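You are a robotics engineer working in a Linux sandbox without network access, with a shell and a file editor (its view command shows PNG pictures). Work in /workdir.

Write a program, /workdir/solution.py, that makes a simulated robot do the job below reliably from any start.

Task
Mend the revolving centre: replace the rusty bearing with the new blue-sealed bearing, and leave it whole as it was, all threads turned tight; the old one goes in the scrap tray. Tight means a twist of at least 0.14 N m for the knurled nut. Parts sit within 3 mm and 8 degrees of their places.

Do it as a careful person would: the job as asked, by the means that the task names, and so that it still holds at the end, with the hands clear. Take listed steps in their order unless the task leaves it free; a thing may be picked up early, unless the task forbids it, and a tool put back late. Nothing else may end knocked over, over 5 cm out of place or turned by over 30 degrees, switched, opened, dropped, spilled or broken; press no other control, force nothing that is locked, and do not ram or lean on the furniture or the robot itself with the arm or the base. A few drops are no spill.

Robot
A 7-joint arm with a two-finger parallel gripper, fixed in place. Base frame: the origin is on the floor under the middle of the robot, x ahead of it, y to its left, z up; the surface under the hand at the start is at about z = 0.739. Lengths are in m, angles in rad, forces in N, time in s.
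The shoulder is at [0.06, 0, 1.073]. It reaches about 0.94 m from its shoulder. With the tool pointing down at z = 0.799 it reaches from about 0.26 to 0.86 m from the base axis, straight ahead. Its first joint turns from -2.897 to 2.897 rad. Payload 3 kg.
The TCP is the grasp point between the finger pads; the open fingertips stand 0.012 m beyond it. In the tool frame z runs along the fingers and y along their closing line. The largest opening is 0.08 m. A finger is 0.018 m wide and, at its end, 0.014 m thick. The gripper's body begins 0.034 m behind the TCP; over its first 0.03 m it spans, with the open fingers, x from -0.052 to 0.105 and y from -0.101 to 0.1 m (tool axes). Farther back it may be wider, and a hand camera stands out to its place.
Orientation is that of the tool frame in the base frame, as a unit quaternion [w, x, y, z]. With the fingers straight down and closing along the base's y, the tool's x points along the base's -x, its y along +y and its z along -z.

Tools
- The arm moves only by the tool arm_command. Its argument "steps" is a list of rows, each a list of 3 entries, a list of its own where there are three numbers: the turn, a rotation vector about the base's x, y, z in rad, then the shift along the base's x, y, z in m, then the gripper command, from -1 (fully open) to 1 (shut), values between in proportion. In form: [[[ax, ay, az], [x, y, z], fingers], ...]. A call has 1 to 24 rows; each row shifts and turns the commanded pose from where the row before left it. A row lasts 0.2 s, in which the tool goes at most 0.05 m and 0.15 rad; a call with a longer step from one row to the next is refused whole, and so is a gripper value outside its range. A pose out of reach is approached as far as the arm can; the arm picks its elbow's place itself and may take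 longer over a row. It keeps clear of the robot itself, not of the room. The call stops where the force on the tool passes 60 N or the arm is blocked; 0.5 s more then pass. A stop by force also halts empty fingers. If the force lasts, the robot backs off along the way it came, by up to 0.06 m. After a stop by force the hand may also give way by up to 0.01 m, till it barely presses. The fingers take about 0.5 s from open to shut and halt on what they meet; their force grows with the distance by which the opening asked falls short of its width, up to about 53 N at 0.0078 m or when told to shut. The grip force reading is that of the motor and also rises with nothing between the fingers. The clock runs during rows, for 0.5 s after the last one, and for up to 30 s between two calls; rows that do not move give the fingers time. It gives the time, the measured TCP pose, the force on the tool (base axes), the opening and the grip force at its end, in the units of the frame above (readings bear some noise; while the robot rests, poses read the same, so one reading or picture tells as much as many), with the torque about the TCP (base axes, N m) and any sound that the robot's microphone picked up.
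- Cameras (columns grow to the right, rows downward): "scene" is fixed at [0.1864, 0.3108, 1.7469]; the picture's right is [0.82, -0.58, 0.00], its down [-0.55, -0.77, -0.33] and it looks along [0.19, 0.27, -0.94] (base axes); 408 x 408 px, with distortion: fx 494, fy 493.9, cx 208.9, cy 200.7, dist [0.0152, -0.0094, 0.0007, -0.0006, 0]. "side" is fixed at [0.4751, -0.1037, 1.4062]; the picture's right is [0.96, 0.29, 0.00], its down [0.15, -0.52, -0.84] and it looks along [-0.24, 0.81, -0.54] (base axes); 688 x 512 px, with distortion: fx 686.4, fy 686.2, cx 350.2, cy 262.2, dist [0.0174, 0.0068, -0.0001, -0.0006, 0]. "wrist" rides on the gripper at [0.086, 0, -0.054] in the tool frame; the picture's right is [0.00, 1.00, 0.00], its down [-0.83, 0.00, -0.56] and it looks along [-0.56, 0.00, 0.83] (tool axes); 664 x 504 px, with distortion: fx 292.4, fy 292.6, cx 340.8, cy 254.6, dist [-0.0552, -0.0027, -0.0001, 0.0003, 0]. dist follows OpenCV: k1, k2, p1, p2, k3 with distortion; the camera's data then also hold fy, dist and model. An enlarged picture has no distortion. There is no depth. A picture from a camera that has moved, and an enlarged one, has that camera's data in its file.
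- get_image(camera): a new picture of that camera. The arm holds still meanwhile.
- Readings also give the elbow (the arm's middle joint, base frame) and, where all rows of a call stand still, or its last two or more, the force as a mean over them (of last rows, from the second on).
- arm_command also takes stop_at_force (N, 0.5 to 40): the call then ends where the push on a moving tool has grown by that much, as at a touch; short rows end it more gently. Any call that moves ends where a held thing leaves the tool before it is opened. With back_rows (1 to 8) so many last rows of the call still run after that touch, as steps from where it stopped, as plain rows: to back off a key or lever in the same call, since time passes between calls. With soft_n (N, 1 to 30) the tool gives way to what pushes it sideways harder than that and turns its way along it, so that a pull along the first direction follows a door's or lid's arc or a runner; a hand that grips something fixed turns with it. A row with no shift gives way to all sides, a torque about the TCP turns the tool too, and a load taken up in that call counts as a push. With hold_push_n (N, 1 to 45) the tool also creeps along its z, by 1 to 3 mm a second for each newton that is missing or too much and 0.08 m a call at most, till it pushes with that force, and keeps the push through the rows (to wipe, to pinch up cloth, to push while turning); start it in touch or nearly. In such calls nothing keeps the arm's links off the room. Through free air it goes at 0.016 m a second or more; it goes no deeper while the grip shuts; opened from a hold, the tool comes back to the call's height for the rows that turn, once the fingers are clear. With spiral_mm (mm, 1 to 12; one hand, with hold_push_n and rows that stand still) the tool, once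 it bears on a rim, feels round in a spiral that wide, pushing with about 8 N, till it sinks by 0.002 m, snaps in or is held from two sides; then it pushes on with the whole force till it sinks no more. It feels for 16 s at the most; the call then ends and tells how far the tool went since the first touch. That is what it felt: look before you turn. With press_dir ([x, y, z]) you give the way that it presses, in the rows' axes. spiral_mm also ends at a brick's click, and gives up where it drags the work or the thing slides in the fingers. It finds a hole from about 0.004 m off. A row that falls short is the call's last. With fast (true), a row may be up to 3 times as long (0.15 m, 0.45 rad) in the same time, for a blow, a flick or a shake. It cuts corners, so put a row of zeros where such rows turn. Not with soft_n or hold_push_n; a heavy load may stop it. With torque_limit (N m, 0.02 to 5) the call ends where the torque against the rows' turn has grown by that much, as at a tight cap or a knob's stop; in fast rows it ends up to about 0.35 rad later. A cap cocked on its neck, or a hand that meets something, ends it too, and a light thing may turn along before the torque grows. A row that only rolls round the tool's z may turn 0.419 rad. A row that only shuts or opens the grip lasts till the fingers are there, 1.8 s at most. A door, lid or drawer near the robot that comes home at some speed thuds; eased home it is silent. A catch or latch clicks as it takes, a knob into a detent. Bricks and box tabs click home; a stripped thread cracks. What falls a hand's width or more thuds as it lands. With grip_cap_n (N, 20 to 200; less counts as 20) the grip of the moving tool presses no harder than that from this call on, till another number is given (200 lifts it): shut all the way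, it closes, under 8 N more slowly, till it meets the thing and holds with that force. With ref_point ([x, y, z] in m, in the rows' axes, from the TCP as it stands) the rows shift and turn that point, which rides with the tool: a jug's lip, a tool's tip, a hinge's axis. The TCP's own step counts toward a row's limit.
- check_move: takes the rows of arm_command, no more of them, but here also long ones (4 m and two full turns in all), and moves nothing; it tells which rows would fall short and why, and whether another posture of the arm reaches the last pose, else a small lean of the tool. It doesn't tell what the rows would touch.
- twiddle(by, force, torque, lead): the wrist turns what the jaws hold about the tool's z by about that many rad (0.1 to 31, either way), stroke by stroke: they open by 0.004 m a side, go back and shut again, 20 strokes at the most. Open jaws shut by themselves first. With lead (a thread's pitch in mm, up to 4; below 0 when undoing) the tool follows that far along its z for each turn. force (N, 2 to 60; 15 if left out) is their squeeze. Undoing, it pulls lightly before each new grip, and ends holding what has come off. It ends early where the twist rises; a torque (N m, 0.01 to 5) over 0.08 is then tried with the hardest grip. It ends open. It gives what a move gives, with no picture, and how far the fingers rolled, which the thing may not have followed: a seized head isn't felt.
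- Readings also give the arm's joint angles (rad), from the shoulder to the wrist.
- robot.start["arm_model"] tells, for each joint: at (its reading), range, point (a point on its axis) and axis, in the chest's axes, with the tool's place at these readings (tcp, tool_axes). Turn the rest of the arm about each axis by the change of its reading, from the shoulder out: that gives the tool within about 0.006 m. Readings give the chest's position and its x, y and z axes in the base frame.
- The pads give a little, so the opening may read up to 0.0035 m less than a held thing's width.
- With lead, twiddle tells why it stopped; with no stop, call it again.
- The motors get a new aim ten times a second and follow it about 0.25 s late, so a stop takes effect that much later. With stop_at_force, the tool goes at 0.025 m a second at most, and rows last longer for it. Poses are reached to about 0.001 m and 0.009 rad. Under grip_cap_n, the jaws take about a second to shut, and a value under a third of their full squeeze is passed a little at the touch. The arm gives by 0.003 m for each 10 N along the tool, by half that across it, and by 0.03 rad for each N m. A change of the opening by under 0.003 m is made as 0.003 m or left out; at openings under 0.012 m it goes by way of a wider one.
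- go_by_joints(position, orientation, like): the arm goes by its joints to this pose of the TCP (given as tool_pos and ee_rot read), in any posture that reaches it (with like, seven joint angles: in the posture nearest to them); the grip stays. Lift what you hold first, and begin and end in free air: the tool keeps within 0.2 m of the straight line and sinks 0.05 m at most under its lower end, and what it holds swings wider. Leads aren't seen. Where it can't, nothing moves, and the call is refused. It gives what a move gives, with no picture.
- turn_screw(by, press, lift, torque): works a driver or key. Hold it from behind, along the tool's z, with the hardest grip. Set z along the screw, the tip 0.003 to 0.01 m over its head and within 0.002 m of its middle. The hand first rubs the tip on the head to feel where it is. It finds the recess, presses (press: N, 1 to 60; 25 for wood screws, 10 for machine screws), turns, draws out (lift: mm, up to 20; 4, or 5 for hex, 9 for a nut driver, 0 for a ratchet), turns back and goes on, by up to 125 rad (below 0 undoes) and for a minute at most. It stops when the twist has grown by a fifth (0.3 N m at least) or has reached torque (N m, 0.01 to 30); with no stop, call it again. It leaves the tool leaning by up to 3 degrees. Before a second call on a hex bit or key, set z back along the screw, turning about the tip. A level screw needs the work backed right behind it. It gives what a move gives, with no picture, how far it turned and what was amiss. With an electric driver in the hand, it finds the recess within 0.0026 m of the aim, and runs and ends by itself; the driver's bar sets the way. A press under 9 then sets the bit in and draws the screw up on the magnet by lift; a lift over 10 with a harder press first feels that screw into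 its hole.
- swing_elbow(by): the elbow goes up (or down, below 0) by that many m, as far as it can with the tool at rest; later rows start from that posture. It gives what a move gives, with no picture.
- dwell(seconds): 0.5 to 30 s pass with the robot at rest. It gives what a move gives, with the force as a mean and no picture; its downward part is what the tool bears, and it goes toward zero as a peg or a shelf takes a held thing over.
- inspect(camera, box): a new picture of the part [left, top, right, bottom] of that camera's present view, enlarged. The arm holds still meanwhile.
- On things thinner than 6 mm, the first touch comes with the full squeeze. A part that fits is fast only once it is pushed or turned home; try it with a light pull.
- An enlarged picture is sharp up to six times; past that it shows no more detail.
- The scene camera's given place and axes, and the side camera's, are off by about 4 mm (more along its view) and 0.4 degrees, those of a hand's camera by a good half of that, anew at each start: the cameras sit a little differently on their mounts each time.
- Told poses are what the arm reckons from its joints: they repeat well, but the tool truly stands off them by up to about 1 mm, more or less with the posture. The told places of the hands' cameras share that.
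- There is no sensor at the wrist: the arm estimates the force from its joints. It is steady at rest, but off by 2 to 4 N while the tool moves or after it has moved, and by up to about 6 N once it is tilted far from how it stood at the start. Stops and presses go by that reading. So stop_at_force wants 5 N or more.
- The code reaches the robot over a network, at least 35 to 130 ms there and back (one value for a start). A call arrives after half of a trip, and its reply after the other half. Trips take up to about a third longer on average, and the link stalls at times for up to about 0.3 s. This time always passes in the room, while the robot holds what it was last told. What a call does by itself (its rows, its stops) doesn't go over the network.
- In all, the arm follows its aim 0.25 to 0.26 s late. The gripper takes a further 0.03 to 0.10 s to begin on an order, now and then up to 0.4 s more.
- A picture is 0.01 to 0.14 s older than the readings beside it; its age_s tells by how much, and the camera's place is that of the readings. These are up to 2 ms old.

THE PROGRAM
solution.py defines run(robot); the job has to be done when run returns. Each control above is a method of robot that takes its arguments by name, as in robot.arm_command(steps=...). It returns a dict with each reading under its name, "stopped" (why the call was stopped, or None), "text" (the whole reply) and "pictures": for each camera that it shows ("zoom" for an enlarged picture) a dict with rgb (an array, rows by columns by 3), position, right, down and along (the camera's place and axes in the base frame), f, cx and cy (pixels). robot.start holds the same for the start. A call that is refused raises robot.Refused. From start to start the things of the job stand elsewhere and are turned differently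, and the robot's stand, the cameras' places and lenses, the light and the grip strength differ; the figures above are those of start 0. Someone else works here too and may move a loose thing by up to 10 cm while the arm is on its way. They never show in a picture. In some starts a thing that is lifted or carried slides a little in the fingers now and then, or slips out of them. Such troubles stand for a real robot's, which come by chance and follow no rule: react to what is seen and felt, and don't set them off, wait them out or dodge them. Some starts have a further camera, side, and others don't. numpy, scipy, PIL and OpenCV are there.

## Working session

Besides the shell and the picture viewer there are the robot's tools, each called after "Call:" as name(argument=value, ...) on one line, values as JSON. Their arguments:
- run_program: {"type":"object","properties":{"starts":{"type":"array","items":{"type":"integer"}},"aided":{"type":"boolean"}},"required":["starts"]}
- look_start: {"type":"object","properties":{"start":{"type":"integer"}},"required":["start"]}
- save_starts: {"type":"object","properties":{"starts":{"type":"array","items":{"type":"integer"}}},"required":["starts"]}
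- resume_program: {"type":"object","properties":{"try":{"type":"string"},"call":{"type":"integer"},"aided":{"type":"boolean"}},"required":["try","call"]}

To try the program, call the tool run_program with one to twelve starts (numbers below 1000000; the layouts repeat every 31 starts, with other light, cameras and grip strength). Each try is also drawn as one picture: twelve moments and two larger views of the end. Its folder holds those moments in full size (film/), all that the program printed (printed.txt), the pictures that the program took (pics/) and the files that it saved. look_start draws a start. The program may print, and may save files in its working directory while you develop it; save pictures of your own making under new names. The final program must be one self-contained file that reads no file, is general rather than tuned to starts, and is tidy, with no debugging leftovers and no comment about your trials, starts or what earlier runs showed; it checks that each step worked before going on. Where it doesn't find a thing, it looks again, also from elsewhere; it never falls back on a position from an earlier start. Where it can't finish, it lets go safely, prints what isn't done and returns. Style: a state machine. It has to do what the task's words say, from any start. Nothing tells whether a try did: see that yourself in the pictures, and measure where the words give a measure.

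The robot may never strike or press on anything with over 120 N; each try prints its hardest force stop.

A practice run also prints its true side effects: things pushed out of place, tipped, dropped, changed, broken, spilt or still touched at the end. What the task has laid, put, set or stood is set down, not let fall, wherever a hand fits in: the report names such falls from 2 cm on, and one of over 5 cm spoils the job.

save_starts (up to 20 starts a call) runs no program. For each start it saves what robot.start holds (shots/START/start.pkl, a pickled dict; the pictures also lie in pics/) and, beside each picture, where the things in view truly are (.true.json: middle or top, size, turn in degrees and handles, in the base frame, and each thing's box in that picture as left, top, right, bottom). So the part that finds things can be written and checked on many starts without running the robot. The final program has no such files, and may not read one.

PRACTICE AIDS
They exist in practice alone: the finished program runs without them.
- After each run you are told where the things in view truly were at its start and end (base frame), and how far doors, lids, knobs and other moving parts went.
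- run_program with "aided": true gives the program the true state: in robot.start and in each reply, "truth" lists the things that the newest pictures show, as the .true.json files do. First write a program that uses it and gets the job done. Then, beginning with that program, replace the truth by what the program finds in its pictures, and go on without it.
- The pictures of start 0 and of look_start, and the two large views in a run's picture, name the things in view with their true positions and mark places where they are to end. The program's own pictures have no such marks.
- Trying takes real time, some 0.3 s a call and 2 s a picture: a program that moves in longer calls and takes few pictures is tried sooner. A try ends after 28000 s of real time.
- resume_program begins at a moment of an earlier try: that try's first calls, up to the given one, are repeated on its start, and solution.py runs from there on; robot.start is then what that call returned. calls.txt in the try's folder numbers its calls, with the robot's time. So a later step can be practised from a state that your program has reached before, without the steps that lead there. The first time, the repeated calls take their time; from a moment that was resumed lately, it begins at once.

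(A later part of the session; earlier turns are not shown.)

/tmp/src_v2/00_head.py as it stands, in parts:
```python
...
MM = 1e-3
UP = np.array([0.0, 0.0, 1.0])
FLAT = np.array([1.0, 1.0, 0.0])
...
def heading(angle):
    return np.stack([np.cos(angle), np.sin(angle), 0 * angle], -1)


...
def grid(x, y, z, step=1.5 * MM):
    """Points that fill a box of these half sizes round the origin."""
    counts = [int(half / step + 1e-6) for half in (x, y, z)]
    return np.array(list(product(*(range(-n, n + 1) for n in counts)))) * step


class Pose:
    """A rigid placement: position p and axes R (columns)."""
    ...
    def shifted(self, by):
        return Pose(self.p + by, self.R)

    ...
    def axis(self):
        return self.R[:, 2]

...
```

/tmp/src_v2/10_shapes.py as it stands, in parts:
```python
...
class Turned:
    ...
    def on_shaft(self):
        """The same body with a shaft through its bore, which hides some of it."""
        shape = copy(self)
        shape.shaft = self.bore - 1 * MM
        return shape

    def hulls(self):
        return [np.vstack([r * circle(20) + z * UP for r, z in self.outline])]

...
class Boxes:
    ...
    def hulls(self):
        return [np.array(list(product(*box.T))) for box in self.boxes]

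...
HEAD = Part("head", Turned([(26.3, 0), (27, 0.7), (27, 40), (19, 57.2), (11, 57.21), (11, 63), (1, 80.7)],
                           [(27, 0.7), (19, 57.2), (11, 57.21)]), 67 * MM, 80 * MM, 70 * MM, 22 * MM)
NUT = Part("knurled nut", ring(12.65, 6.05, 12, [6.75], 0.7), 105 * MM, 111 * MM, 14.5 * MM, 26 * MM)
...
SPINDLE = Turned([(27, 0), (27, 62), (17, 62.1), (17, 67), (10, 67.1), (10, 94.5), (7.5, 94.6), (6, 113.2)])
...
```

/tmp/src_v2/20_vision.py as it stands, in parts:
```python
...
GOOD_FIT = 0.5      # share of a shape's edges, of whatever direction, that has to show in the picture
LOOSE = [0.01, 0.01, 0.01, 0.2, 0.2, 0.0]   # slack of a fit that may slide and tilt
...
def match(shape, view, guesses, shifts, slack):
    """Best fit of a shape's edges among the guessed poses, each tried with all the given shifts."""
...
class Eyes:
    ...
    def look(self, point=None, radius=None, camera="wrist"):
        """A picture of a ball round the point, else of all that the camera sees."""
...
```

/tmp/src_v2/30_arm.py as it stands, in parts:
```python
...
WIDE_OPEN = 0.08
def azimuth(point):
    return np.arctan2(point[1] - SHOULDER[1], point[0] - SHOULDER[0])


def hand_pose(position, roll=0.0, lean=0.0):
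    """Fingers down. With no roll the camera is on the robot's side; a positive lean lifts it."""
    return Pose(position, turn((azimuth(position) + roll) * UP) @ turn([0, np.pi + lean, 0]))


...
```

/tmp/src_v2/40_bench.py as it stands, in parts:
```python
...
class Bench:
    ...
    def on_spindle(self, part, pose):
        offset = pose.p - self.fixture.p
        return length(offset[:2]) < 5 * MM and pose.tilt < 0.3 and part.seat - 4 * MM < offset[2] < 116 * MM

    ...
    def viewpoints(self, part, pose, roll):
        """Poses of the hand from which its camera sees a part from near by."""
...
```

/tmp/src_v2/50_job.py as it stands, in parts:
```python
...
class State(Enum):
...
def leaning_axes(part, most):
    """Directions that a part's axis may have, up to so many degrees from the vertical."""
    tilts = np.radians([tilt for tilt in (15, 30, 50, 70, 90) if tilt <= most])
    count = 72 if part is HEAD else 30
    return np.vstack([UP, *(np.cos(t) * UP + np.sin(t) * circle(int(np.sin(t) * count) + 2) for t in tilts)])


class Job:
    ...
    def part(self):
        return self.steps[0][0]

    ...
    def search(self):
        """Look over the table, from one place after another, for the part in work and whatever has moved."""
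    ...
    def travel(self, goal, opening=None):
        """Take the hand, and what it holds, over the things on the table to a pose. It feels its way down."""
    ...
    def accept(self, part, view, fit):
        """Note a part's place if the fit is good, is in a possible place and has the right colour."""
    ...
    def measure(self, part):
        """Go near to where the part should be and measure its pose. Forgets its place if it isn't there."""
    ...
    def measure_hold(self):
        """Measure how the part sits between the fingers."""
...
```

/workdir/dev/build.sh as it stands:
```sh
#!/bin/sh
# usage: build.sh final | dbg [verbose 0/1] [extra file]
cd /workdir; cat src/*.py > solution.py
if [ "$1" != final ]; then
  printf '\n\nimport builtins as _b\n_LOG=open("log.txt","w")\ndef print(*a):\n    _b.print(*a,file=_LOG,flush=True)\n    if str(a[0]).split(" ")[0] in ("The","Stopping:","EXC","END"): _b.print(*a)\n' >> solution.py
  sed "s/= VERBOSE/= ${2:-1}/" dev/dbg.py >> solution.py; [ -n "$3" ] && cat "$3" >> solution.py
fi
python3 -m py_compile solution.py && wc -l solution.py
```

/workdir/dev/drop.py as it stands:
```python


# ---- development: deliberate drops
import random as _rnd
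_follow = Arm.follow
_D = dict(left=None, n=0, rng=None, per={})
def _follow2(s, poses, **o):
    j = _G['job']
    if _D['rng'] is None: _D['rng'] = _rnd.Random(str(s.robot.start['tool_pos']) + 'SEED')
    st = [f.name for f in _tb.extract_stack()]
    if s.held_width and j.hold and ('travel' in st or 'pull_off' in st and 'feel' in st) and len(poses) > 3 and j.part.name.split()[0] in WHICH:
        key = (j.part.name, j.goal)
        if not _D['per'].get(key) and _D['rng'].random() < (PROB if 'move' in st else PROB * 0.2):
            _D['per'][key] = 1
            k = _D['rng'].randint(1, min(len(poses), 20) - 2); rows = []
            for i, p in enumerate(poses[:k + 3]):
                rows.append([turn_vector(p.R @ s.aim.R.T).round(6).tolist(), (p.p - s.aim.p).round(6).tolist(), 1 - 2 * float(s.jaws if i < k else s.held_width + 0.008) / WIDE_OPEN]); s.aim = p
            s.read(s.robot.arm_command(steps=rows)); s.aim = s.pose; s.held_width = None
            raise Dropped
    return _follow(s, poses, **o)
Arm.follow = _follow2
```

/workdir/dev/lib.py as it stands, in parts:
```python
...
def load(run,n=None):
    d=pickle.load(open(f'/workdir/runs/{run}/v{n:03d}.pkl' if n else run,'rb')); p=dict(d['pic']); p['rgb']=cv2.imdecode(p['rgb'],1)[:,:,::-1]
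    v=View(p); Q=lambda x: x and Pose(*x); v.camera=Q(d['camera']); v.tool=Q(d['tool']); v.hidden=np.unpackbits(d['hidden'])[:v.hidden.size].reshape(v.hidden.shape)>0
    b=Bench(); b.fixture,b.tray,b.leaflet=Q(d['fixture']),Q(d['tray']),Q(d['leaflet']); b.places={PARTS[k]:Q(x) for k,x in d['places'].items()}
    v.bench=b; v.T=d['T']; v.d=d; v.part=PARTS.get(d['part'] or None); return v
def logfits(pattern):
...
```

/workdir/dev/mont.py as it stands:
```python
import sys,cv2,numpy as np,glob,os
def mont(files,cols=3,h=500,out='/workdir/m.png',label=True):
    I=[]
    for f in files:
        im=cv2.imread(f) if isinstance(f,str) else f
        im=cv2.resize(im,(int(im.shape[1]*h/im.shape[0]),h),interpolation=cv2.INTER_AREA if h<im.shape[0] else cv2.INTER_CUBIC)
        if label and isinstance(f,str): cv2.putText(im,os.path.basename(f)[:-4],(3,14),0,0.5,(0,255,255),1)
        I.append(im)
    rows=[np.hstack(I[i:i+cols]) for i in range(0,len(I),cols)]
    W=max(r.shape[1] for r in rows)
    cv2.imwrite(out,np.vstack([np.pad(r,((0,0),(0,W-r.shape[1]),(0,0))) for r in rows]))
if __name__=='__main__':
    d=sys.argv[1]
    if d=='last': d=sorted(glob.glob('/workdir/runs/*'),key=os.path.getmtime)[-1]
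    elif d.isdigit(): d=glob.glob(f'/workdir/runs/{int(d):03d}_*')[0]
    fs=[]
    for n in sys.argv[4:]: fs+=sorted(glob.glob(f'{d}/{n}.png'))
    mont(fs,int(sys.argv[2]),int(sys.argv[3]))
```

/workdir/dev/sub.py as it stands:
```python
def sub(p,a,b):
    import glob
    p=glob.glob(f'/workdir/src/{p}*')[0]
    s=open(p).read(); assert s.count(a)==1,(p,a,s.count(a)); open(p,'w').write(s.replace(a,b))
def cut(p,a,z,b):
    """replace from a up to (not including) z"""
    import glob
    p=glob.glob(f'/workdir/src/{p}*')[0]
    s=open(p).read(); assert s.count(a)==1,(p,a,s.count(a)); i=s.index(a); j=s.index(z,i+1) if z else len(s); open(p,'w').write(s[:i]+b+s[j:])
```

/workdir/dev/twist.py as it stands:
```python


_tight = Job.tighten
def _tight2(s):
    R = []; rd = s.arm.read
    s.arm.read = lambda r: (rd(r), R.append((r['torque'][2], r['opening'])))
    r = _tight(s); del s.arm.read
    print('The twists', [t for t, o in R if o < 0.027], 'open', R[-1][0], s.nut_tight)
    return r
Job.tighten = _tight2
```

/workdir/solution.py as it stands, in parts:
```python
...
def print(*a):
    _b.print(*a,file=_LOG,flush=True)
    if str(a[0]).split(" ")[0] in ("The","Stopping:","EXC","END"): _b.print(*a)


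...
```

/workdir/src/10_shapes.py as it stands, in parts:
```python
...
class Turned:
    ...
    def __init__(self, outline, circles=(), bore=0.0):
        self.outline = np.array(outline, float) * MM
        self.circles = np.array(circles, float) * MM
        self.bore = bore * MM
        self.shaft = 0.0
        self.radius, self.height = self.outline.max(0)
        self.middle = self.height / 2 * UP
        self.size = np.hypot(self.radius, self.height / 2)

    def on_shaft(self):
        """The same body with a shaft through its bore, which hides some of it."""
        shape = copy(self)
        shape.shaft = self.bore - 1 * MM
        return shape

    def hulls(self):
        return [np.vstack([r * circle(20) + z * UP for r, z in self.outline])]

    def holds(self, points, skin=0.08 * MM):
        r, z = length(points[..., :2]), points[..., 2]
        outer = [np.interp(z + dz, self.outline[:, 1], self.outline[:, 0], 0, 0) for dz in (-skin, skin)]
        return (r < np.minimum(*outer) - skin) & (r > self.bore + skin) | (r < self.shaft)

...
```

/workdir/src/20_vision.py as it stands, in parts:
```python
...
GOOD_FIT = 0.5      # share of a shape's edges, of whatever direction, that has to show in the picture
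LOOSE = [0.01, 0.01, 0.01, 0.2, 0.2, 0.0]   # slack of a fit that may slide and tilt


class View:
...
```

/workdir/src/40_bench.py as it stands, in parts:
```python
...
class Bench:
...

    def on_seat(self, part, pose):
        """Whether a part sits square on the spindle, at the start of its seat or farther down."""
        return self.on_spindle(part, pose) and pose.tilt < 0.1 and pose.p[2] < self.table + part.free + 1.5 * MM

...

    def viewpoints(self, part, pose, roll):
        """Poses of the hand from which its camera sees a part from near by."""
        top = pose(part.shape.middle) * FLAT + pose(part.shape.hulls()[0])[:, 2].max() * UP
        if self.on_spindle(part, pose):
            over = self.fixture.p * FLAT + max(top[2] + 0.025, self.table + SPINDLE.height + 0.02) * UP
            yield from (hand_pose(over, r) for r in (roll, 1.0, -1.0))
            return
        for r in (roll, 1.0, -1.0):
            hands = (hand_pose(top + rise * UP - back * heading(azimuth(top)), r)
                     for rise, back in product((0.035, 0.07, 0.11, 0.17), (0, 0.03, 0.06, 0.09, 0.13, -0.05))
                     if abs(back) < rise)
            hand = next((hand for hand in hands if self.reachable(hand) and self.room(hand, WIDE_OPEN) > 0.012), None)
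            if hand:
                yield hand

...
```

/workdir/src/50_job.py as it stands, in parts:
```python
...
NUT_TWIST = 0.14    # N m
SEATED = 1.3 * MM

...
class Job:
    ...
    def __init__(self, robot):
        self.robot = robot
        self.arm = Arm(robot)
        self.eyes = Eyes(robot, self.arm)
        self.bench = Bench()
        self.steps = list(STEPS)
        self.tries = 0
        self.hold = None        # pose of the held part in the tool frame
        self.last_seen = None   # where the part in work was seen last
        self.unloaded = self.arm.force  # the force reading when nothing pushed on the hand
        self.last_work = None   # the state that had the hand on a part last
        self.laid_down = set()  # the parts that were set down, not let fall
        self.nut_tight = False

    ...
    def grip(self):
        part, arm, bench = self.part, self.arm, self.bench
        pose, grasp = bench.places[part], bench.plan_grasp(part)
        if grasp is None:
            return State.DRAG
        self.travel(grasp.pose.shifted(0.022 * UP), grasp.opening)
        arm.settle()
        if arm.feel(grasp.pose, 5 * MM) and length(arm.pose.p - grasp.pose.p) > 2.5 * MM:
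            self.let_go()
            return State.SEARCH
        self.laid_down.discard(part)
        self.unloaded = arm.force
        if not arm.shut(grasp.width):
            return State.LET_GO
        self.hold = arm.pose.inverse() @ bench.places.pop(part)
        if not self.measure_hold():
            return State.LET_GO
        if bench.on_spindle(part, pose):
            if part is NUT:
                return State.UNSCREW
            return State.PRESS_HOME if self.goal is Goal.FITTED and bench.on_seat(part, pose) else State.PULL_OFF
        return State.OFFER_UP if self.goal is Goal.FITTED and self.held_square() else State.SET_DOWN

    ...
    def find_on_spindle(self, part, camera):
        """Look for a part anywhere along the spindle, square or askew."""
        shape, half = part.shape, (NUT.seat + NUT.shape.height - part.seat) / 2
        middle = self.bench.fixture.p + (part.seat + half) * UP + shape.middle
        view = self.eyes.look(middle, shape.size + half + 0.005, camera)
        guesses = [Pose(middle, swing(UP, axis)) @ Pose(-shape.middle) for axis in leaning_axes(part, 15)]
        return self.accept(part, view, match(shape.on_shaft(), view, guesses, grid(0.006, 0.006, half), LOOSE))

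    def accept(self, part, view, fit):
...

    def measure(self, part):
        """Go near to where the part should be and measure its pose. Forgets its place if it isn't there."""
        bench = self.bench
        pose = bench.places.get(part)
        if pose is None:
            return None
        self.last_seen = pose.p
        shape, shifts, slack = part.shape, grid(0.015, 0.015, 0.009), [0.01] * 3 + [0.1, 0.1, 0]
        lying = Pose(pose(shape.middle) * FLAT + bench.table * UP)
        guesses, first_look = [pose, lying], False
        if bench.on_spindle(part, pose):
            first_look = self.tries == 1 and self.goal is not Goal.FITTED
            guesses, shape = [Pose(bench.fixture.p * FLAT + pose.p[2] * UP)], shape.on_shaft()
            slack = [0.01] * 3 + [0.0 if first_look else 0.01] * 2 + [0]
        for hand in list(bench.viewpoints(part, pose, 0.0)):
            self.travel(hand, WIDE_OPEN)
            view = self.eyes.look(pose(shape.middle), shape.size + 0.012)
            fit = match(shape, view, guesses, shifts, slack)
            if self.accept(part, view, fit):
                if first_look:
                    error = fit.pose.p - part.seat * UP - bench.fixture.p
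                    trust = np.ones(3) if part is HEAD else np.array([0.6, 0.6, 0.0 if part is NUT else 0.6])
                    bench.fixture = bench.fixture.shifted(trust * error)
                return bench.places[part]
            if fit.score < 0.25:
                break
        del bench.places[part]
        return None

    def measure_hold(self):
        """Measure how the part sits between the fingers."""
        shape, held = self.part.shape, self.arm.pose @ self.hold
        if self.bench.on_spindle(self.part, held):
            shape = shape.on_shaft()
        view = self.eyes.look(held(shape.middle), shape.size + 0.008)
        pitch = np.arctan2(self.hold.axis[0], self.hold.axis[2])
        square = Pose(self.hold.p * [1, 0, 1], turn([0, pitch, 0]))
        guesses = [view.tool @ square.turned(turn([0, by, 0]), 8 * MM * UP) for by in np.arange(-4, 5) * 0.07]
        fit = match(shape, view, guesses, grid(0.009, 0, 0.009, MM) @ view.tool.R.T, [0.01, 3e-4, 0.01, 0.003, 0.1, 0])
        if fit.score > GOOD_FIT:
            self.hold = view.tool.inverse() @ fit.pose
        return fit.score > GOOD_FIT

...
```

```bash
cd /workdir && cat dev/lib.py; python3 - <<'EOF'
import cv2,numpy as np
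fs=['029_start26/f029','029_start26/f033','029_start26/f028','029_start20/f059','029_start20/f058','029_start20/f060']
ims=[cv2.resize(cv2.imread(f'/workdir/runs/{f}.jpg'),(600,460)) for f in fs]
cv2.imwrite('/workdir/m.png',np.vstack([np.hstack(ims[:3]),np.hstack(ims[3:])]))
EOF
```

```text
import glob,pickle,os,json,sys,time
sys.path.insert(0,'/workdir/dev')
from mont import mont
for _f in sorted(glob.glob('/workdir/src/*.py')): exec(compile(open(_f).read(),_f,'exec'))
np.set_printoptions(precision=2, suppress=True, linewidth=170)
def old(run,st,name):
    d=pickle.load(open(f'/workdir/runs/{run:03d}_start{st}/{name}.pkl','rb')); q=d['q']
    v=View(d['pic']); v.tool=Pose(d['p'],Rotation.from_quat([q[1],q[2],q[3],q[0]]).as_matrix()); v.opening=d['o']
    if np.linalg.norm(v.camera.p-v.tool.p)<0.15: v.tool=v.camera@MOUNT.inverse()
    return v
def draw(view,shape=None,pose=None,k=1,edges=False,gain=1):
    im=np.clip(view.rgb[:,:,::-1]*gain,0,255).astype(np.uint8).copy()
    im[view.hidden>0]=im[view.hidden>0]*0.7+np.array([60,0,0])
    if k!=1: im=cv2.resize(im,None,fx=k,fy=k,interpolation=cv2.INTER_CUBIC)
    if edges:
        e=np.round((view.edges.data[:-1,:2]+.5)*k-.5).astype(int); im[e[:,1],e[:,0]]=(0,255,255)
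    if shape is not None:
        _,px,n=view.trace(shape,pose); d,i=view.edges.query(view.edge_key(px,n)); gap=np.abs(np.sum((view.edges.data[i,:2]-px)*n,1))
        for p,dd,g in zip(px,d,gap): cv2.circle(im,tuple(np.round(((p+.5)*k-.5)*8).astype(int).tolist()),12,(0,255,0) if dd<6 and g<2 else (255,0,255),-1,cv2.LINE_AA,3)
    return im

def _mount():
    P=[];R=[]
    for i in range(20):
        s=pickle.load(open(f'/workdir/shots/{i}/start.pkl','rb')); q=s['ee_rot']; m=Pose(s['tool_pos'],Rotation.from_quat([q[1],q[2],q[3],q[0]]).as_matrix()).inverse()@View(s['pictures']['wrist']).camera
        P.append(m.p);R.append(m.R)
    return Pose(np.mean(P,0),Rotation.from_matrix(R).mean().as_matrix()),np.std(P,0)
MOUNT,_sd=_mount()
def gaps(v,sh,p):
    _,px,n=v.trace(sh,p); d,i=v.edges.query(v.edge_key(px,n)); g=np.sum((v.edges.data[i,:2]-px)*n,1); return g,d
def padcal(v):
    f=match(finger_pads(v.opening),[v],[v.tool],grid(.009,.009,.009),np.r_[[.01]*3,0,0,0]); return -v.tool.local(f.pose.p),f.score
def cal(v,d): v.camera=v.camera.shifted(v.tool.R@d); return v
def hidefingers(v):
    b=[corners((-9.5,-.5,-6),(9.5,15,10))*MM, np.vstack([corners((-10,7.5,-6),(10,16,-5)),corners((-11,12,-34),(11,32,-22))])*MM]
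    v.hidden=v.silhouette(*[v.tool((x+[0,v.opening/2,0])*[1,s,1]) for x in b for s in (1,-1)]); return v
def profile(v,pose,z0,z1,rmax=30,res=.1):
    e=pose.local(v.camera.p); D=np.hypot(*e[:2])*1e3; u=-unit(e*FLAT); w=np.array([u[1],-u[0],0])
    R,Z=np.meshgrid(np.arange(-rmax,rmax,res),np.arange(z1,z0,-res)); s=R/D
    P=(R*np.sqrt(1-s*s))[...,None]*w-(R*s)[...,None]*u+Z[...,None]*UP
    uv=v.project(pose(P*MM)).astype(np.float32); im=cv2.remap((np.sqrt(v.rgb[:,:,::-1])*16).astype(np.uint8),uv[...,0],uv[...,1],cv2.INTER_CUBIC)
    for z in range(int(np.ceil(z0/5))*5,int(z1),5): y=int(round((z1-z)/res)); im[y:y+1,::4]=(0,0,255); cv2.putText(im,str(z),(0,y),0,.4,(0,0,255))
    for r in range(-rmax,rmax,5): x=int(round((r+rmax)/res)); im[::4,x]=(0,0,255); cv2.putText(im,str(r),(x,10),0,.4,(0,0,255))
    return im
def rect(v,pose,xr,yr,res,step=10):
    X,Y=np.meshgrid(np.arange(*xr,res),np.arange(yr[1],yr[0],-res)); uv=v.project(pose(np.dstack([X,Y,X*0])*MM)).astype(np.float32)
    im=cv2.remap((np.sqrt(v.rgb[:,:,::-1])*16).astype(np.uint8),uv[...,0],uv[...,1],cv2.INTER_CUBIC)
    for x in range(xr[0],xr[1],step): i=int((x-xr[0])/res); im[::4,i]=(0,0,255); cv2.putText(im,str(x),(i,10),0,.35,(0,0,255))
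    for y in range(yr[1],yr[0],-step): i=int((yr[1]-y)/res); im[i,::4]=(0,0,255); cv2.putText(im,str(y),(0,i),0,.35,(0,0,255))
    return im
def undist(d):
    v=View(d); K=np.array([[d['f'],0,d['cx']],[0,d['fy'],d['cy']],[0,0,1]]); v.rgb=cv2.undistort(v.rgb,K,np.array(d['dist'])); return v
PARTS={p.name:p for p in (HEAD,NUT,RED,SPACER,RUSTY,BLUE)}
TN={'head':'centre head','spacer':'bearing spacer'}
def load(run,n=None):
    d=pickle.load(open(f'/workdir/runs/{run}/v{n:03d}.pkl' if n else run,'rb')); p=dict(d['pic']); p['rgb']=cv2.imdecode(p['rgb'],1)[:,:,::-1]
    v=View(p); Q=lambda x: x and Pose(*x); v.camera=Q(d['camera']); v.tool=Q(d['tool']); v.hidden=np.unpackbits(d['hidden'])[:v.hidden.size].reshape(v.hidden.shape)>0
    b=Bench(); b.fixture,b.tray,b.leaflet=Q(d['fixture']),Q(d['tray']),Q(d['leaflet']); b.places={PARTS[k]:Q(x) for k,x in d['places'].items()}
    v.bench=b; v.T=d['T']; v.d=d; v.part=PARTS.get(d['part'] or None); return v
def logfits(pattern):
    import re
    for r in sorted(glob.glob('/workdir/runs/'+pattern)):
        st=None
        for l in open(r+'/log.txt'):
            if l[0]!=' ': st=l
            m=re.match(r'   fit v(\d+) (\w+) ([\d.]+) mid \[([^\]]*)\] tilt ([\d.]+)',l)
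            if m: yield dict(run=os.path.basename(r),n=int(m[1]),fn=m[2],score=float(m[3]),mid=np.array(m[4].split(),float),tilt=float(m[5]),state=st,line=l)
```

View /workdir/m.png

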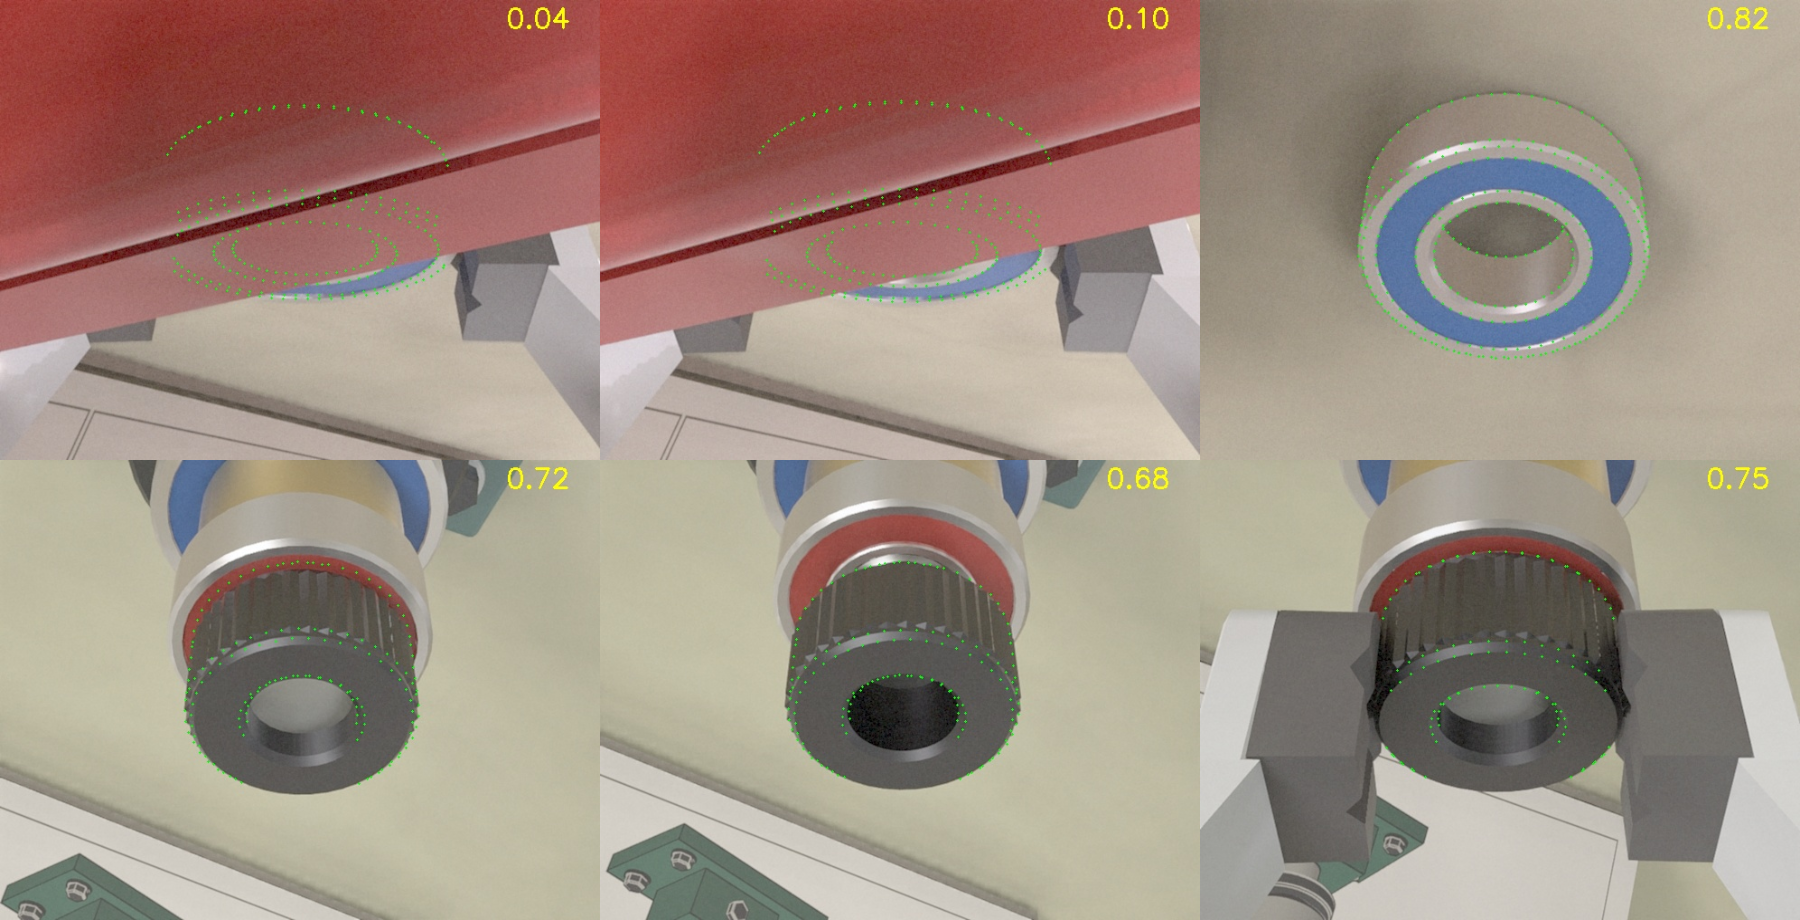

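```bash
cd /workdir && cat > /tmp/ed.py <<'EOF'
import sys; sys.path.insert(0,'/workdir/dev')
from sub import *
sub('10','        self.shaft = 0.0\n','        self.shaft_end = -np.inf\n')
cut('10','    def on_shaft(self','    def hulls(self):\n        return [np.vstack','''    def on_shaft(self, end):
        """The same body with a shaft in its bore up to this z, which hides some of it."""
        shape = copy(self)
        shape.shaft_end = end
        return shape

''')
sub('10','''        return (r < np.minimum(*outer) - skin) & (r > self.bore + skin) | (r < self.shaft)''','''        shaft = (r < self.bore - MM) & (z < self.shaft_end)
        return (r < np.minimum(*outer) - skin) & (r > self.bore + skin) | shaft''')
sub('40','''    def on_seat(self''','''    def shape_at(self, part, pose):
        """A part's shape, with the spindle in it if that is where it is."""
        if self.on_spindle(part, pose):
            return part.shape.on_shaft(self.table + SPINDLE.height - pose.p[2])
        return part.shape

    def on_seat(self''')
sub('50','match(shape.on_shaft(), view, guesses, grid(0.006, 0.006, half), LOOSE))','match(shape, view, guesses, grid(0.006, 0.006, half), LOOSE))')
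sub('50','''for axis in leaning_axes(part, 15)]
''','''for axis in leaning_axes(part, 15)]
        shape = self.bench.shape_at(part, guesses[0])
''')
sub('50','shape, shifts, slack = part.shape, grid','shape, shifts, slack = bench.shape_at(part, pose), grid')
sub('50','guesses, shape = [Pose(bench.fixture.p * FLAT + pose.p[2] * UP)], shape.on_shaft()','guesses = [Pose(bench.fixture.p * FLAT + pose.p[2] * UP)]')
sub('50','''        shape, held = self.part.shape, self.arm.pose @ self.hold
        if self.bench.on_spindle(self.part, held):
            shape = shape.on_shaft()
''','''        held = self.arm.pose @ self.hold
        shape = self.bench.shape_at(self.part, held)
''')
sub('50','''        if not self.measure_hold():
            return State.LET_GO
        if bench.on_spindle(part, pose):
            if part is NUT:
''','''        seen = self.measure_hold()
        if bench.on_spindle(part, pose):
            if not seen:
                return State.LET_GO
            if part is NUT:
''')
EOF
python3 /tmp/ed.py; cat > /tmp/t.py <<'EOF'
import sys; sys.path.insert(0,'/workdir/dev')
from lib import *
for f in list(logfits('029*'))+list(logfits('02[123]*')):
    if f['fn']=='measure' and 'knurled' in f['state'] and f['mid'][2]>100:
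        v=load(f['run'],f['n']); b=v.bench; T=np.array(v.T['knurled nut']['centre'])
        g=Pose(b.fixture.p*FLAT+b.places[NUT].p[2]*UP)
        fit=match(b.shape_at(NUT,g),v,[g],grid(.015,.015,.009),[.01]*5+[0])
        print(f['run'],f['n'],'old %.2f'%f['score'],f['mid']-(T-b.fixture.p)*1e3,'new %.2f'%fit.score,(fit.pose(NUT.shape.middle)-T)*1e3, 'z %.1f'%((T-b.fixture.p)[2]*1e3))
EOF
python3 /tmp/t.py > /tmp/o.txt; python3 - <<'EOF'
import re,numpy as np
L=open('/tmp/o.txt').readlines()
A=np.array([[float(x) for g in re.findall(r'\[([^\]]*)\]',l) for x in g.split()] for l in L])
print(len(A),A.mean(0).round(2),A.std(0).round(2))
for l,a in zip(L,A):
    if abs(a).max()>1.2: print(l,end='')
print(sorted(float(re.search(r'new ([\d.]+)',l)[1]) for l in L)[:8])
EOF
```

```text
203 [ 0.12  0.56  0.15 -0.31 -0.27  1.06] [0.62 0.89 0.97 0.64 1.18 1.04]
029_start0 17 old 0.69 [0.01 1.78 0.91] new 0.71 [-0.06  1.64  1.16] z 112.4
029_start0 50 old 0.66 [-0.55  0.99  1.78] new 0.69 [-1.35 -0.57  3.28] z 115.7
029_start0 51 old 0.70 [-0.55  1.09  1.78] new 0.69 [-0.53  1.15  1.75] z 109.7
029_start0 52 old 0.67 [-0.65  1.29  1.58] new 0.68 [-0.69  1.22  1.68] z 109.7
029_start11 13 old 0.79 [-0.03  1.36 -0.08] new 0.78 [-0.16  1.03  0.23] z 112.0
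029_start15 13 old 0.76 [-0.06  0.25  0.16] new 0.74 [-1.08 -2.72  2.71] z 111.2
029_start16 54 old 0.68 [-0.29  1.17  1.21] new 0.69 [-0.26  1.12  1.26] z 110.6
029_start18 10 old 0.70 [ 1.08 -0.25  1.51] new 0.72 [ 0.67 -0.59  1.92] z 110.5
029_start18 44 old 0.73 [ 1.16 -0.45  1.35] new 0.75 [ 1.06 -0.49  1.4 ] z 116.0
029_start18 45 old 0.75 [ 0.86 -0.45  1.65] new 0.76 [ 0.77 -0.61  1.8 ] z 110.0
029_start18 46 old 0.73 [ 1.16 -0.35  1.25] new 0.71 [ 0.98 -0.45  1.5 ] z 110.0
029_start19 15 old 0.69 [-0.27 -0.25  0.84] new 0.69 [-0.36 -0.73  1.29] z 110.5
029_start20 59 old 0.72 [-0.38 -2.71  2.06] new 0.71 [-0.37 -2.72  2.18] z 111.1
029_start20 66 old 0.69 [ 0.12 -0.41  0.26] new 0.71 [-0.54 -2.62  2.16] z 111.1
029_start20 67 old 0.70 [-0.28 -1.51  1.16] new 0.71 [ 0.25 -0.28  0.19] z 111.1
029_start21 14 old 0.74 [1.23 0.69 0.46] new 0.74 [ 0.4  -2.02  2.81] z 110.9
029_start21 48 old 0.72 [0.68 0.21 0.93] new 0.74 [ 0.26 -1.65  2.63] z 110.6
029_start21 49 old 0.70 [1.08 0.51 0.63] new 0.73 [ 0.39 -1.68  2.57] z 110.6
029_start22 18 old 0.72 [ 0.05  0.37 -1.52] new 0.74 [-0.2   0.11 -1.16] z 113.7
029_start22 58 old 0.74 [-0.11  0.14 -1.59] new 0.76 [-0.29 -0.   -1.32] z 118.5
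029_start26 59 old 0.66 [-0.16 -0.85  1.29] new 0.66 [-0.19 -0.99  1.47] z 110.2
029_start26 60 old 0.67 [-0.36 -0.55  1.39] new 0.67 [-0.57 -2.44  3.05] z 110.2
029_start4 13 old 0.74 [0.91 0.5  1.71] new 0.74 [0.73 0.15 2.09] z 110.1
029_start4 59 old 0.78 [0.81 0.58 1.72] new 0.78 [0.78 0.43 1.89] z 115.5
029_start4 60 old 0.75 [0.61 0.18 1.92] new 0.74 [0.53 0.14 2.07] z 109.5
029_start4 61 old 0.74 [0.61 0.38 1.82] new 0.76 [0.46 0.08 2.15] z 109.5
021_start1 10 old 0.80 [ 1.44  1.9  -2.09] new 0.76 [-0.14 -0.33  0.53] z 112.5
021_start1 43 old 0.82 [ 1.17  1.51 -1.94] new 0.71 [-0.11 -0.29  0.28] z 117.0
021_start1 44 old 0.84 [ 1.37  1.51 -1.94] new 0.77 [ 0.03 -0.29  0.33] z 113.0
021_start1 45 old 0.86 [ 1.67  1.51 -2.54] new 0.75 [ 0.12 -0.48  0.07] z 112.0
021_start1 46 old 0.84 [ 1.07  1.31 -1.84] new 0.76 [-1.41 -2.18  2.18] z 111.0
021_start10 11 old 0.73 [ 0.78  1.61 -1.43] new 0.69 [-0.26 -0.35  0.63] z 112.4
021_start10 59 old 0.79 [ 0.67  1.3  -1.58] new 0.72 [-0.45 -0.54  0.56] z 116.9
021_start10 60 old 0.75 [ 0.57  1.3  -1.48] new 0.64 [-0.27 -0.28  0.39] z 112.9
021_start10 61 old 0.80 [ 0.97  1.5  -1.28] new 0.72 [-0.19 -0.42  0.97] z 110.9
021_start10 62 old 0.79 [ 0.77  1.2  -1.38] new 0.70 [-0.27 -0.6   0.64] z 110.9
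021_start12 11 old 0.78 [ 0.71  3.23 -1.58] new 0.66 [-0.02  0.75  0.89] z 110.5
021_start12 44 old 0.78 [ 0.55  2.52 -0.68] new 0.65 [-0.23 -0.68  2.5 ] z 116.1
021_start12 45 old 0.78 [ 0.65  2.42 -1.08] new 0.69 [0.09 0.51 1.03] z 112.1
021_start12 46 old 0.80 [ 0.35  2.22 -1.28] new 0.68 [-0.21  0.31  0.79] z 111.1
021_start12 47 old 0.83 [ 0.55  2.42 -1.08] new 0.72 [0.08 0.42 1.04] z 110.1
021_start14 10 old 0.76 [ 1.04  3.16 -1.45] new 0.71 [-0.4   1.14  0.9 ] z 112.9
021_start14 43 old 0.83 [ 0.71  3.   -1.01] new 0.69 [-0.61  1.1   1.22] z 116.2
021_start14 44 old 0.79 [ 0.61  2.7  -0.91] new 0.72 [-0.8   0.73  1.39] z 112.2
021_start14 45 old 0.83 [ 0.71  3.   -0.71] new 0.74 [-0.64  1.21  1.53] z 110.2
021_start14 46 old 0.80 [ 0.51  2.8  -1.11] new 0.70 [-2.25 -0.98  2.96] z 110.2
021_start4 10 old 0.83 [ 2.09  2.82 -0.89] new 0.77 [0.74 0.41 1.83] z 110.1
021_start4 12 old 0.82 [ 1.67  1.58 -0.19] new 0.75 [ 0.55 -0.58  2.18] z 116.1
021_start4 68 old 0.82 [ 1.73  1.89 -0.17] new 0.71 [0.84 0.1  1.88] z 115.4
021_start4 69 old 0.82 [ 1.93  2.09 -0.67] new 0.75 [ 0.76 -0.12  1.87] z 111.4
021_start4 70 old 0.83 [ 1.43  1.99 -0.57] new 0.75 [0.5  0.14 1.51] z 110.4
021_start4 71 old 0.83 [ 1.63  2.19 -0.37] new 0.75 [0.51 0.01 2.1 ] z 109.4
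021_start7 10 old 0.75 [ 1.53  1.02 -1.68] new 0.69 [-0.76 -0.82  1.14] z 111.3
021_start7 61 old 0.81 [ 1.52  1.14 -1.93] new 0.68 [-0.04 -0.17  0.16] z 116.8
021_start7 62 old 0.76 [ 1.52  1.04 -1.33] new 0.65 [-0.12 -0.34  0.79] z 112.8
021_start7 63 old 0.79 [ 1.62  0.94 -1.83] new 0.70 [-0.29 -0.64  0.66] z 111.8
021_start7 64 old 0.80 [ 1.32  0.94 -1.63] new 0.70 [-0.01 -0.3   0.25] z 110.8
022_start0 31 old 0.82 [0.17 1.19 1.4 ] new 0.71 [-0.02  0.97  1.72] z 112.4
022_start0 64 old 0.81 [-0.64  1.45  1.37] new 0.73 [-0.64  1.34  1.61] z 115.6
022_start0 65 old 0.81 [-0.54  0.55  0.67] new 0.75 [-1.54 -1.66  2.78] z 110.6
022_start0 66 old 0.80 [-0.44  1.05  1.67] new 0.75 [-0.42  1.02  1.79] z 109.6
022_start0 67 old 0.79 [-0.34  1.15  1.77] new 0.75 [-1.   -0.15  3.11] z 109.6
022_start0 68 old 0.81 [-0.74  1.25  1.87] new 0.76 [-0.78  1.17  2.04] z 109.6
022_start0 69 old 0.79 [-0.54  1.35  1.57] new 0.75 [-0.6   1.28  1.73] z 109.6
022_start0 70 old 0.81 [-0.54  1.45  1.57] new 0.74 [-1.47 -0.41  3.34] z 109.6
022_start0 71 old 0.81 [-0.44  1.25  1.77] new 0.74 [-0.44  1.07  1.95] z 109.6
022_start0 72 old 0.81 [-0.44  1.35  1.77] new 0.74 [-0.45  1.17  1.95] z 109.6
022_start0 73 old 0.79 [-0.44  1.35  1.77] new 0.75 [-0.54  1.11  2.04] z 109.6
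022_start0 74 old 0.81 [-0.34  1.25  1.77] new 0.71 [-0.31  1.2   1.93] z 109.6
022_start0 75 old 0.81 [-0.44  0.95  1.87] new 0.73 [-0.42  0.95  2.01] z 109.6
022_start0 76 old 0.80 [-0.54  0.95  1.97] new 0.75 [-0.53  1.    2.01] z 109.6
022_start0 77 old 0.80 [-0.44  1.15  1.77] new 0.75 [-1.41 -0.8   3.63] z 109.6
022_start0 78 old 0.81 [-0.44  1.05  1.87] new 0.75 [-0.45  1.06  1.91] z 109.6
022_start11 50 old 0.79 [-0.11  0.42  0.43] new 0.74 [-1.44 -1.66  2.37] z 111.0
022_start11 52 old 0.80 [0.09 0.72 0.53] new 0.72 [-1.33 -1.61  2.66] z 111.0
022_start16 20 old 0.77 [0.07 1.38 0.1 ] new 0.75 [-0.18  1.3   0.48] z 112.3
022_start16 82 old 0.76 [-0.18  1.33  0.77] new 0.71 [-0.3   1.32  0.92] z 110.6
022_start16 83 old 0.79 [-0.08  1.33  0.67] new 0.67 [-0.29  1.24  0.99] z 110.6
022_start16 84 old 0.77 [-0.28  1.23  0.97] new 0.67 [-0.3   1.2   1.06] z 110.6
022_start16 85 old 0.77 [-0.38  1.33  0.77] new 0.68 [-0.5   1.24  0.97] z 110.6
022_start16 86 old 0.77 [-0.38  1.33  0.67] new 0.70 [-0.57  1.32  0.85] z 110.6
022_start16 87 old 0.74 [-0.08  1.33  0.67] new 0.67 [-0.22  1.26  0.91] z 110.6
022_start16 88 old 0.77 [-0.18  1.33  0.67] new 0.68 [-0.28  1.27  0.75] z 110.6
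022_start16 91 old 0.75 [-0.48  1.23  0.77] new 0.68 [-0.69  1.06  1.12] z 110.6
022_start16 92 old 0.75 [0.02 1.23 0.67] new 0.70 [-0.09  1.18  0.85] z 110.6
022_start16 93 old 0.76 [-0.18  1.23  0.67] new 0.68 [-0.23  1.16  0.88] z 110.6
022_start22 16 old 0.80 [-0.08  0.55 -1.83] new 0.72 [-0.21  0.39 -1.55] z 113.7
022_start5 45 old 0.78 [ 0.23  0.24 -0.19] new 0.70 [-0.39 -2.56  2.16] z 111.6
022_start5 47 old 0.76 [ 0.43  0.04 -0.69] new 0.67 [-0.13 -2.47  1.4 ] z 111.6
022_start5 48 old 0.76 [ 0.23  0.14 -0.19] new 0.71 [-0.36 -2.6   2.06] z 111.6
022_start5 50 old 0.78 [ 0.23  0.14 -0.29] new 0.69 [-0.35 -2.33  1.8 ] z 111.6
022_start5 57 old 0.76 [ 0.23  0.24 -0.39] new 0.69 [-0.32 -2.43  1.88] z 111.6
022_start6 10 old 0.81 [-0.85 -0.62  0.41] new 0.75 [-1.91 -3.08  2.7 ] z 111.7
022_start6 47 old 0.82 [-0.83 -0.62  0.44] new 0.75 [-1.49 -2.38  2.16] z 111.4
022_start6 49 old 0.81 [-0.83 -0.52  0.24] new 0.76 [-1.83 -2.89  2.45] z 111.4
022_start6 50 old 0.81 [-0.73 -0.42 -0.06] new 0.75 [-1.78 -2.99  2.37] z 111.4
022_start6 51 old 0.81 [-0.83 -0.52  0.34] new 0.74 [-1.74 -2.74  2.44] z 111.4
022_start6 52 old 0.80 [-0.53 -0.52  0.24] new 0.74 [-1.51 -2.8   2.37] z 111.4
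022_start6 54 old 0.82 [-0.73 -0.52  0.34] new 0.75 [-1.66 -2.77  2.42] z 111.4
022_start6 55 old 0.79 [-0.63 -0.42  0.04] new 0.76 [-1.41 -2.37  1.87] z 111.4
022_start6 56 old 0.82 [-0.73 -0.62 -0.06] new 0.78 [-1.84 -3.28  2.44] z 111.4
022_start6 57 old 0.81 [-0.73 -0.42  0.04] new 0.76 [-1.86 -3.04  2.53] z 111.4
022_start6 58 old 0.81 [-0.73 -0.62  0.14] new 0.76 [-1.76 -3.    2.44] z 111.4
022_start6 59 old 0.81 [-0.83 -0.62  0.14] new 0.73 [-1.6  -2.51  1.98] z 111.4
022_start8 51 old 0.78 [-0.62  0.36 -0.82] new 0.69 [-1.6  -2.    1.29] z 111.9
022_start9 46 old 0.80 [ 0.21 -0.03 -0.5 ] new 0.75 [-1.06 -2.21  1.76] z 111.7
022_start9 49 old 0.81 [0.01 0.07 0.7 ] new 0.75 [-1.19 -1.94  2.78] z 110.7
022_start9 51 old 0.81 [0.11 0.07 0.8 ] new 0.74 [-0.08 -0.4   1.29] z 110.7
022_start9 52 old 0.80 [ 0.01 -0.13  0.9 ] new 0.74 [-1.1  -2.16  2.91] z 110.7
022_start9 54 old 0.79 [0.11 0.27 0.6 ] new 0.75 [-1.22 -2.07  2.97] z 110.7
022_start9 55 old 0.81 [0.11 0.17 0.7 ] new 0.74 [-1.05 -1.93  2.74] z 110.7
022_start9 56 old 0.81 [ 0.01 -0.13  0.9 ] new 0.73 [-1.18 -2.28  3.  ] z 110.7
022_start9 57 old 0.82 [ 0.01 -0.23  0.8 ] new 0.75 [-1.14 -2.08  2.75] z 110.7
022_start9 59 old 0.79 [ 0.21 -0.13  0.6 ] new 0.75 [-1.03 -2.29  2.76] z 110.7
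023_start2 14 old 0.67 [ 0.09  0.26 -0.14] new 0.61 [-1.03 -1.17  1.37] z 111.4
[0.61, 0.64, 0.65, 0.65, 0.65, 0.65, 0.66, 0.66]
```

```bash
cd /workdir && cat > /tmp/t.py <<'EOF'
import sys; sys.path.insert(0,'/workdir/dev')
from lib import *
R=[]
for f in list(logfits('029*'))+list(logfits('02[13]*')):
    if f['fn']=='measure' and 'knurled nut FITTED' in f['state'] and f['mid'][2]>100:
        v=load(f['run'],f['n']); b=v.bench; T=np.array(v.T['knurled nut']['centre']); off=np.array(v.T['red-sealed bearing']['centre'])-b.fixture.p-.1*UP
        g=Pose(b.fixture.p*FLAT+b.places[NUT].p[2]*UP); sh=b.shape_at(NUT,g)
        fit=match(sh,v,[g],grid(.015,.015,.009),[.01]*5+[0])
        c=match(sh,v,[g],grid(0,0,.009,.5*MM),[1e-4,1e-4,.01,0,0,0])
        R.append([fit.score,c.score,c.score-fit.score,*((fit.pose(NUT.shape.middle)-T+off)*1e3),*((c.pose(NUT.shape.middle)-T+off)*1e3)])
R=np.array(R); print(len(R)); print(np.percentile(R,[0,10,50,90,100],axis=0))
EOF
python3 /tmp/t.py
```

```text
68
[[ 0.64  0.63 -0.07 -1.76 -2.08 -1.05 -0.32 -0.12 -0.96]
 [ 0.67  0.64 -0.03 -0.52 -1.14 -0.4  -0.21 -0.02 -0.4 ]
 [ 0.71  0.71 -0.01 -0.02  0.09  0.37  0.    0.08  0.41]
 [ 0.76  0.75 -0.    0.21  0.88  1.7   0.41  1.03  0.72]
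 [ 0.79  0.79  0.01  1.31  1.57  2.32  1.16  1.11  1.01]]
```

```bash
cd /workdir && cat > /tmp/ed.py <<'EOF'
import sys; sys.path.insert(0,'/workdir/dev')
from sub import *
cut('50','    def measure(self, part)','    def measure_hold','''    def measure(self, part):
        """Go near to where the part should be and measure its pose. Forgets its place if it isn't there."""
        bench = self.bench
        pose = bench.places.get(part)
        if pose is None:
            return None
        self.last_seen = middle = pose(part.shape.middle)
        for hand in list(bench.viewpoints(part, pose)):
            self.travel(hand, WIDE_OPEN)
            view = self.eyes.look(middle, part.shape.size + 0.012)
            if bench.on_spindle(part, pose):
                fit = self.match_on_spindle(part, view, Pose(bench.fixture.p * FLAT + pose.p[2] * UP))
            else:
                fit = match(part.shape, view, [pose, Pose(middle * FLAT + bench.table * UP)], NEAR_BY, LOOSE)
            if self.accept(part, view, fit):
                return bench.places[part]
            if fit.score < 0.25:
                break
        del bench.places[part]
        return None

    def match_on_spindle(self, part, view, guess):
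        """Fit a part near the spindle's axis. One that is still untouched also corrects the spindle's place."""
        bench, shape = self.bench, self.bench.shape_at(part, guess)
        tilt = 0.01 if part in self.touched else 0.0
        fit = match(shape, view, [guess], NEAR_BY, [0.01, 0.01, 0.01, tilt, tilt, 0])
        if part is NUT:
            # Its knurled outline tells its distance poorly, but its thread centres it.
            centred = match(shape, view, [guess], grid(0, 0, 0.009, 0.5 * MM), [1e-4, 1e-4, 0.01, 0, 0, 0])
            return centred if centred.score > fit.score - 0.12 else fit
        if part not in self.touched and fit.score > GOOD_FIT:
            error = fit.pose.p - part.seat * UP - bench.fixture.p
            bench.fixture = bench.fixture.shifted(error if part is HEAD else 0.6 * error.clip(-2 * MM, 2 * MM))
        return fit

''')
sub('50','''        self.laid_down = set()''','''        self.touched = set()    # the parts that the fingers have closed on
        self.laid_down = set()''')
sub('50','''        self.laid_down.discard(part)
''','''        self.touched.add(part)
        self.laid_down.discard(part)
''')
sub('50','SEATED = 1.3 * MM','SEATED = 1.6 * MM')
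sub('20','''slide and tilt
''','''slide and tilt
NEAR_BY = grid(0.015, 0.015, 0.009)
''')
sub('40','def viewpoints(self, part, pose, roll)','def viewpoints(self, part, pose)')
sub('40','(hand_pose(over, r) for r in (roll, 1.0, -1.0))','(hand_pose(over, roll) for roll in (0.0, 1.0, -1.0))')
sub('40','for r in (roll, 1.0, -1.0):','for roll in (0.0, 1.0, -1.0):')
sub('40','heading(azimuth(top)), r)','heading(azimuth(top)), roll)')
EOF
python3 /tmp/ed.py; for s in 0 11 16 20 22 4; do echo == $s; awk '/^SEARCH/{p=1} /^LOCATE/{p=0} p' runs/029_start$s/log.txt | grep -v '^     \.\|   col' | sed 's/tool \[[^]]*\]//; s/  */ /g; s/\[ /[/g; s/find_//; s/\(fit.*\) true.*/\1/' | cut -c1-110; done; for r in runs/029*; do awk '/^LOCATE/{exit} /find_lying/{printf "%s ", $4}' $r/log.txt; echo; done
```

```text
== 0
SEARCH t=35 c=30 cpu=4 head PARKED true [-201.6 79.5 26.4] tilt 90 @35
 fit v10 on_spindle 0.26 mid [-1.5 8.4 90.8] tilt 10.1
 fit v11 lying 0.84 mid [-202.7 81.8 27.4] tilt 90.0
 fit v12 lying 0.81 mid [78. -82. 5.9] tilt 0.6
== 11
SEARCH t=557 c=377 cpu=29 head FITTED true [-153.9 -101.5 39.7] tilt 0 @557
 fit v57 on_spindle 0.20 mid [-6.1 -7.1 109.5] tilt 13.8
 fit v58 lying 0.93 mid [-155. -100.1 40.6] tilt 0.5
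 fit v59 lying 0.85 mid [211.6 -210.1 10.8] tilt 0.3
== 16
SEARCH t=293 c=211 cpu=17 spacer FITTED true [-39.8 182. 7.6] tilt 0 @293
 fit v36 on_spindle 0.28 mid [-7.4 -0.1 88.9] tilt 20.1
 fit v37 lying 0.90 mid [-37.4 184.8 8.6] tilt 0.6
 fit v38 lying 0.87 mid [-138.6 61.9 41. ] tilt 0.7
 fit v39 lying 0.77 mid [-19.3 160.8 8.4] tilt 0.4
 fit v40 lying 0.75 mid [-116.9 -96.8 4.6] tilt 0.3
 fit v41 lying 0.84 mid [-20.4 -299.5 11.8] tilt 0.2
== 20
SEARCH t=304 c=209 cpu=19 spacer FITTED true [29.5 -170.3 14.1] tilt 90 @304
 fit v38 on_spindle 0.25 mid [-7. -13.6 97.7] tilt 17.4
 fit v39 lying 0.80 mid [30.2 -171.5 14. ] tilt 89.9
 fit v40 lying 0.83 mid [-137.2 -99.9 39.2] tilt 0.2
 fit v41 lying 0.70 mid [-40.1 -222. 7.6] tilt 1.3
 fit v42 lying 0.87 mid [-279.1 -38.3 3.1] tilt 0.2
 fit v43 lying 0.81 mid [258.6 -164.5 12.8] tilt 0.3
== 22
SEARCH t=382 c=277 cpu=31 knurled nut FITTED true [-147.7 -113.3 6.5] tilt 0 @382
 fit v52 lying 0.81 mid [-140.3 61.2 42.7] tilt 1.1
 fit v53 lying 0.84 mid [77.3 -162.6 11.4] tilt 0.4
 fit v54 lying 0.75 mid [-149.2 -112.4 8.1] tilt 0.9
== 4
SEARCH t=334 c=237 cpu=21 spacer FITTED true [-78.7 -259.3 6.5] tilt 0 @325
 fit v39 on_spindle 0.25 mid [-5.5 -4.1 91.1] tilt 19.9
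 fit v40 lying 0.87 mid [-30.7 -59.3 7.9] tilt 0.5
 fit v41 lying 0.90 mid [-160.2 -39.5 39.2] tilt 0.5
 fit v42 lying 0.73 mid [-97.2 -178.9 6.2] tilt 1.3
 fit v43 lying 0.83 mid [2.8 -238.9 3.7] tilt 0.8
 fit v44 lying 0.86 mid [211.9 -216.9 12.8] tilt 0.2
0.78 
0.17 0.07 0.08 0.87 
0.11 0.22 0.10 0.82 
0.12 0.17 0.10 0.72 
0.83 
0.30 0.81 
0.14 0.10 0.05 0.09 0.78 
0.22 0.30 0.82 
0.45 0.11 0.15 0.21 0.52 
0.18 0.06 0.04 0.06 0.07 0.11 0.19 0.22 0.80 
0.83 
0.03 0.08 0.14 0.87 
```

```bash
cd /workdir && cat > dev/mkdrop.sh <<'EOF'
#!/bin/sh
# mkdrop.sh seed prob "which"
sed "s/'SEED'/'$1'/; s/PROB/$2/g; s/WHICH/'${3:-head knurled red-sealed spacer rusty blue-sealed}'.split()/" /workdir/dev/drop.py > /tmp/drop.py; cat /workdir/dev/twist.py >> /tmp/drop.py
/workdir/dev/build.sh dbg 1 /tmp/drop.py
EOF
chmod +x dev/mkdrop.sh; sed -i 's/in ("The","Stopping:","EXC","END")/in ("The","Stopping:","EXC","END") and "slipped" not in str(a[0])/' dev/build.sh; dev/mkdrop.sh a 0.6
```

```text
1522 solution.py
```

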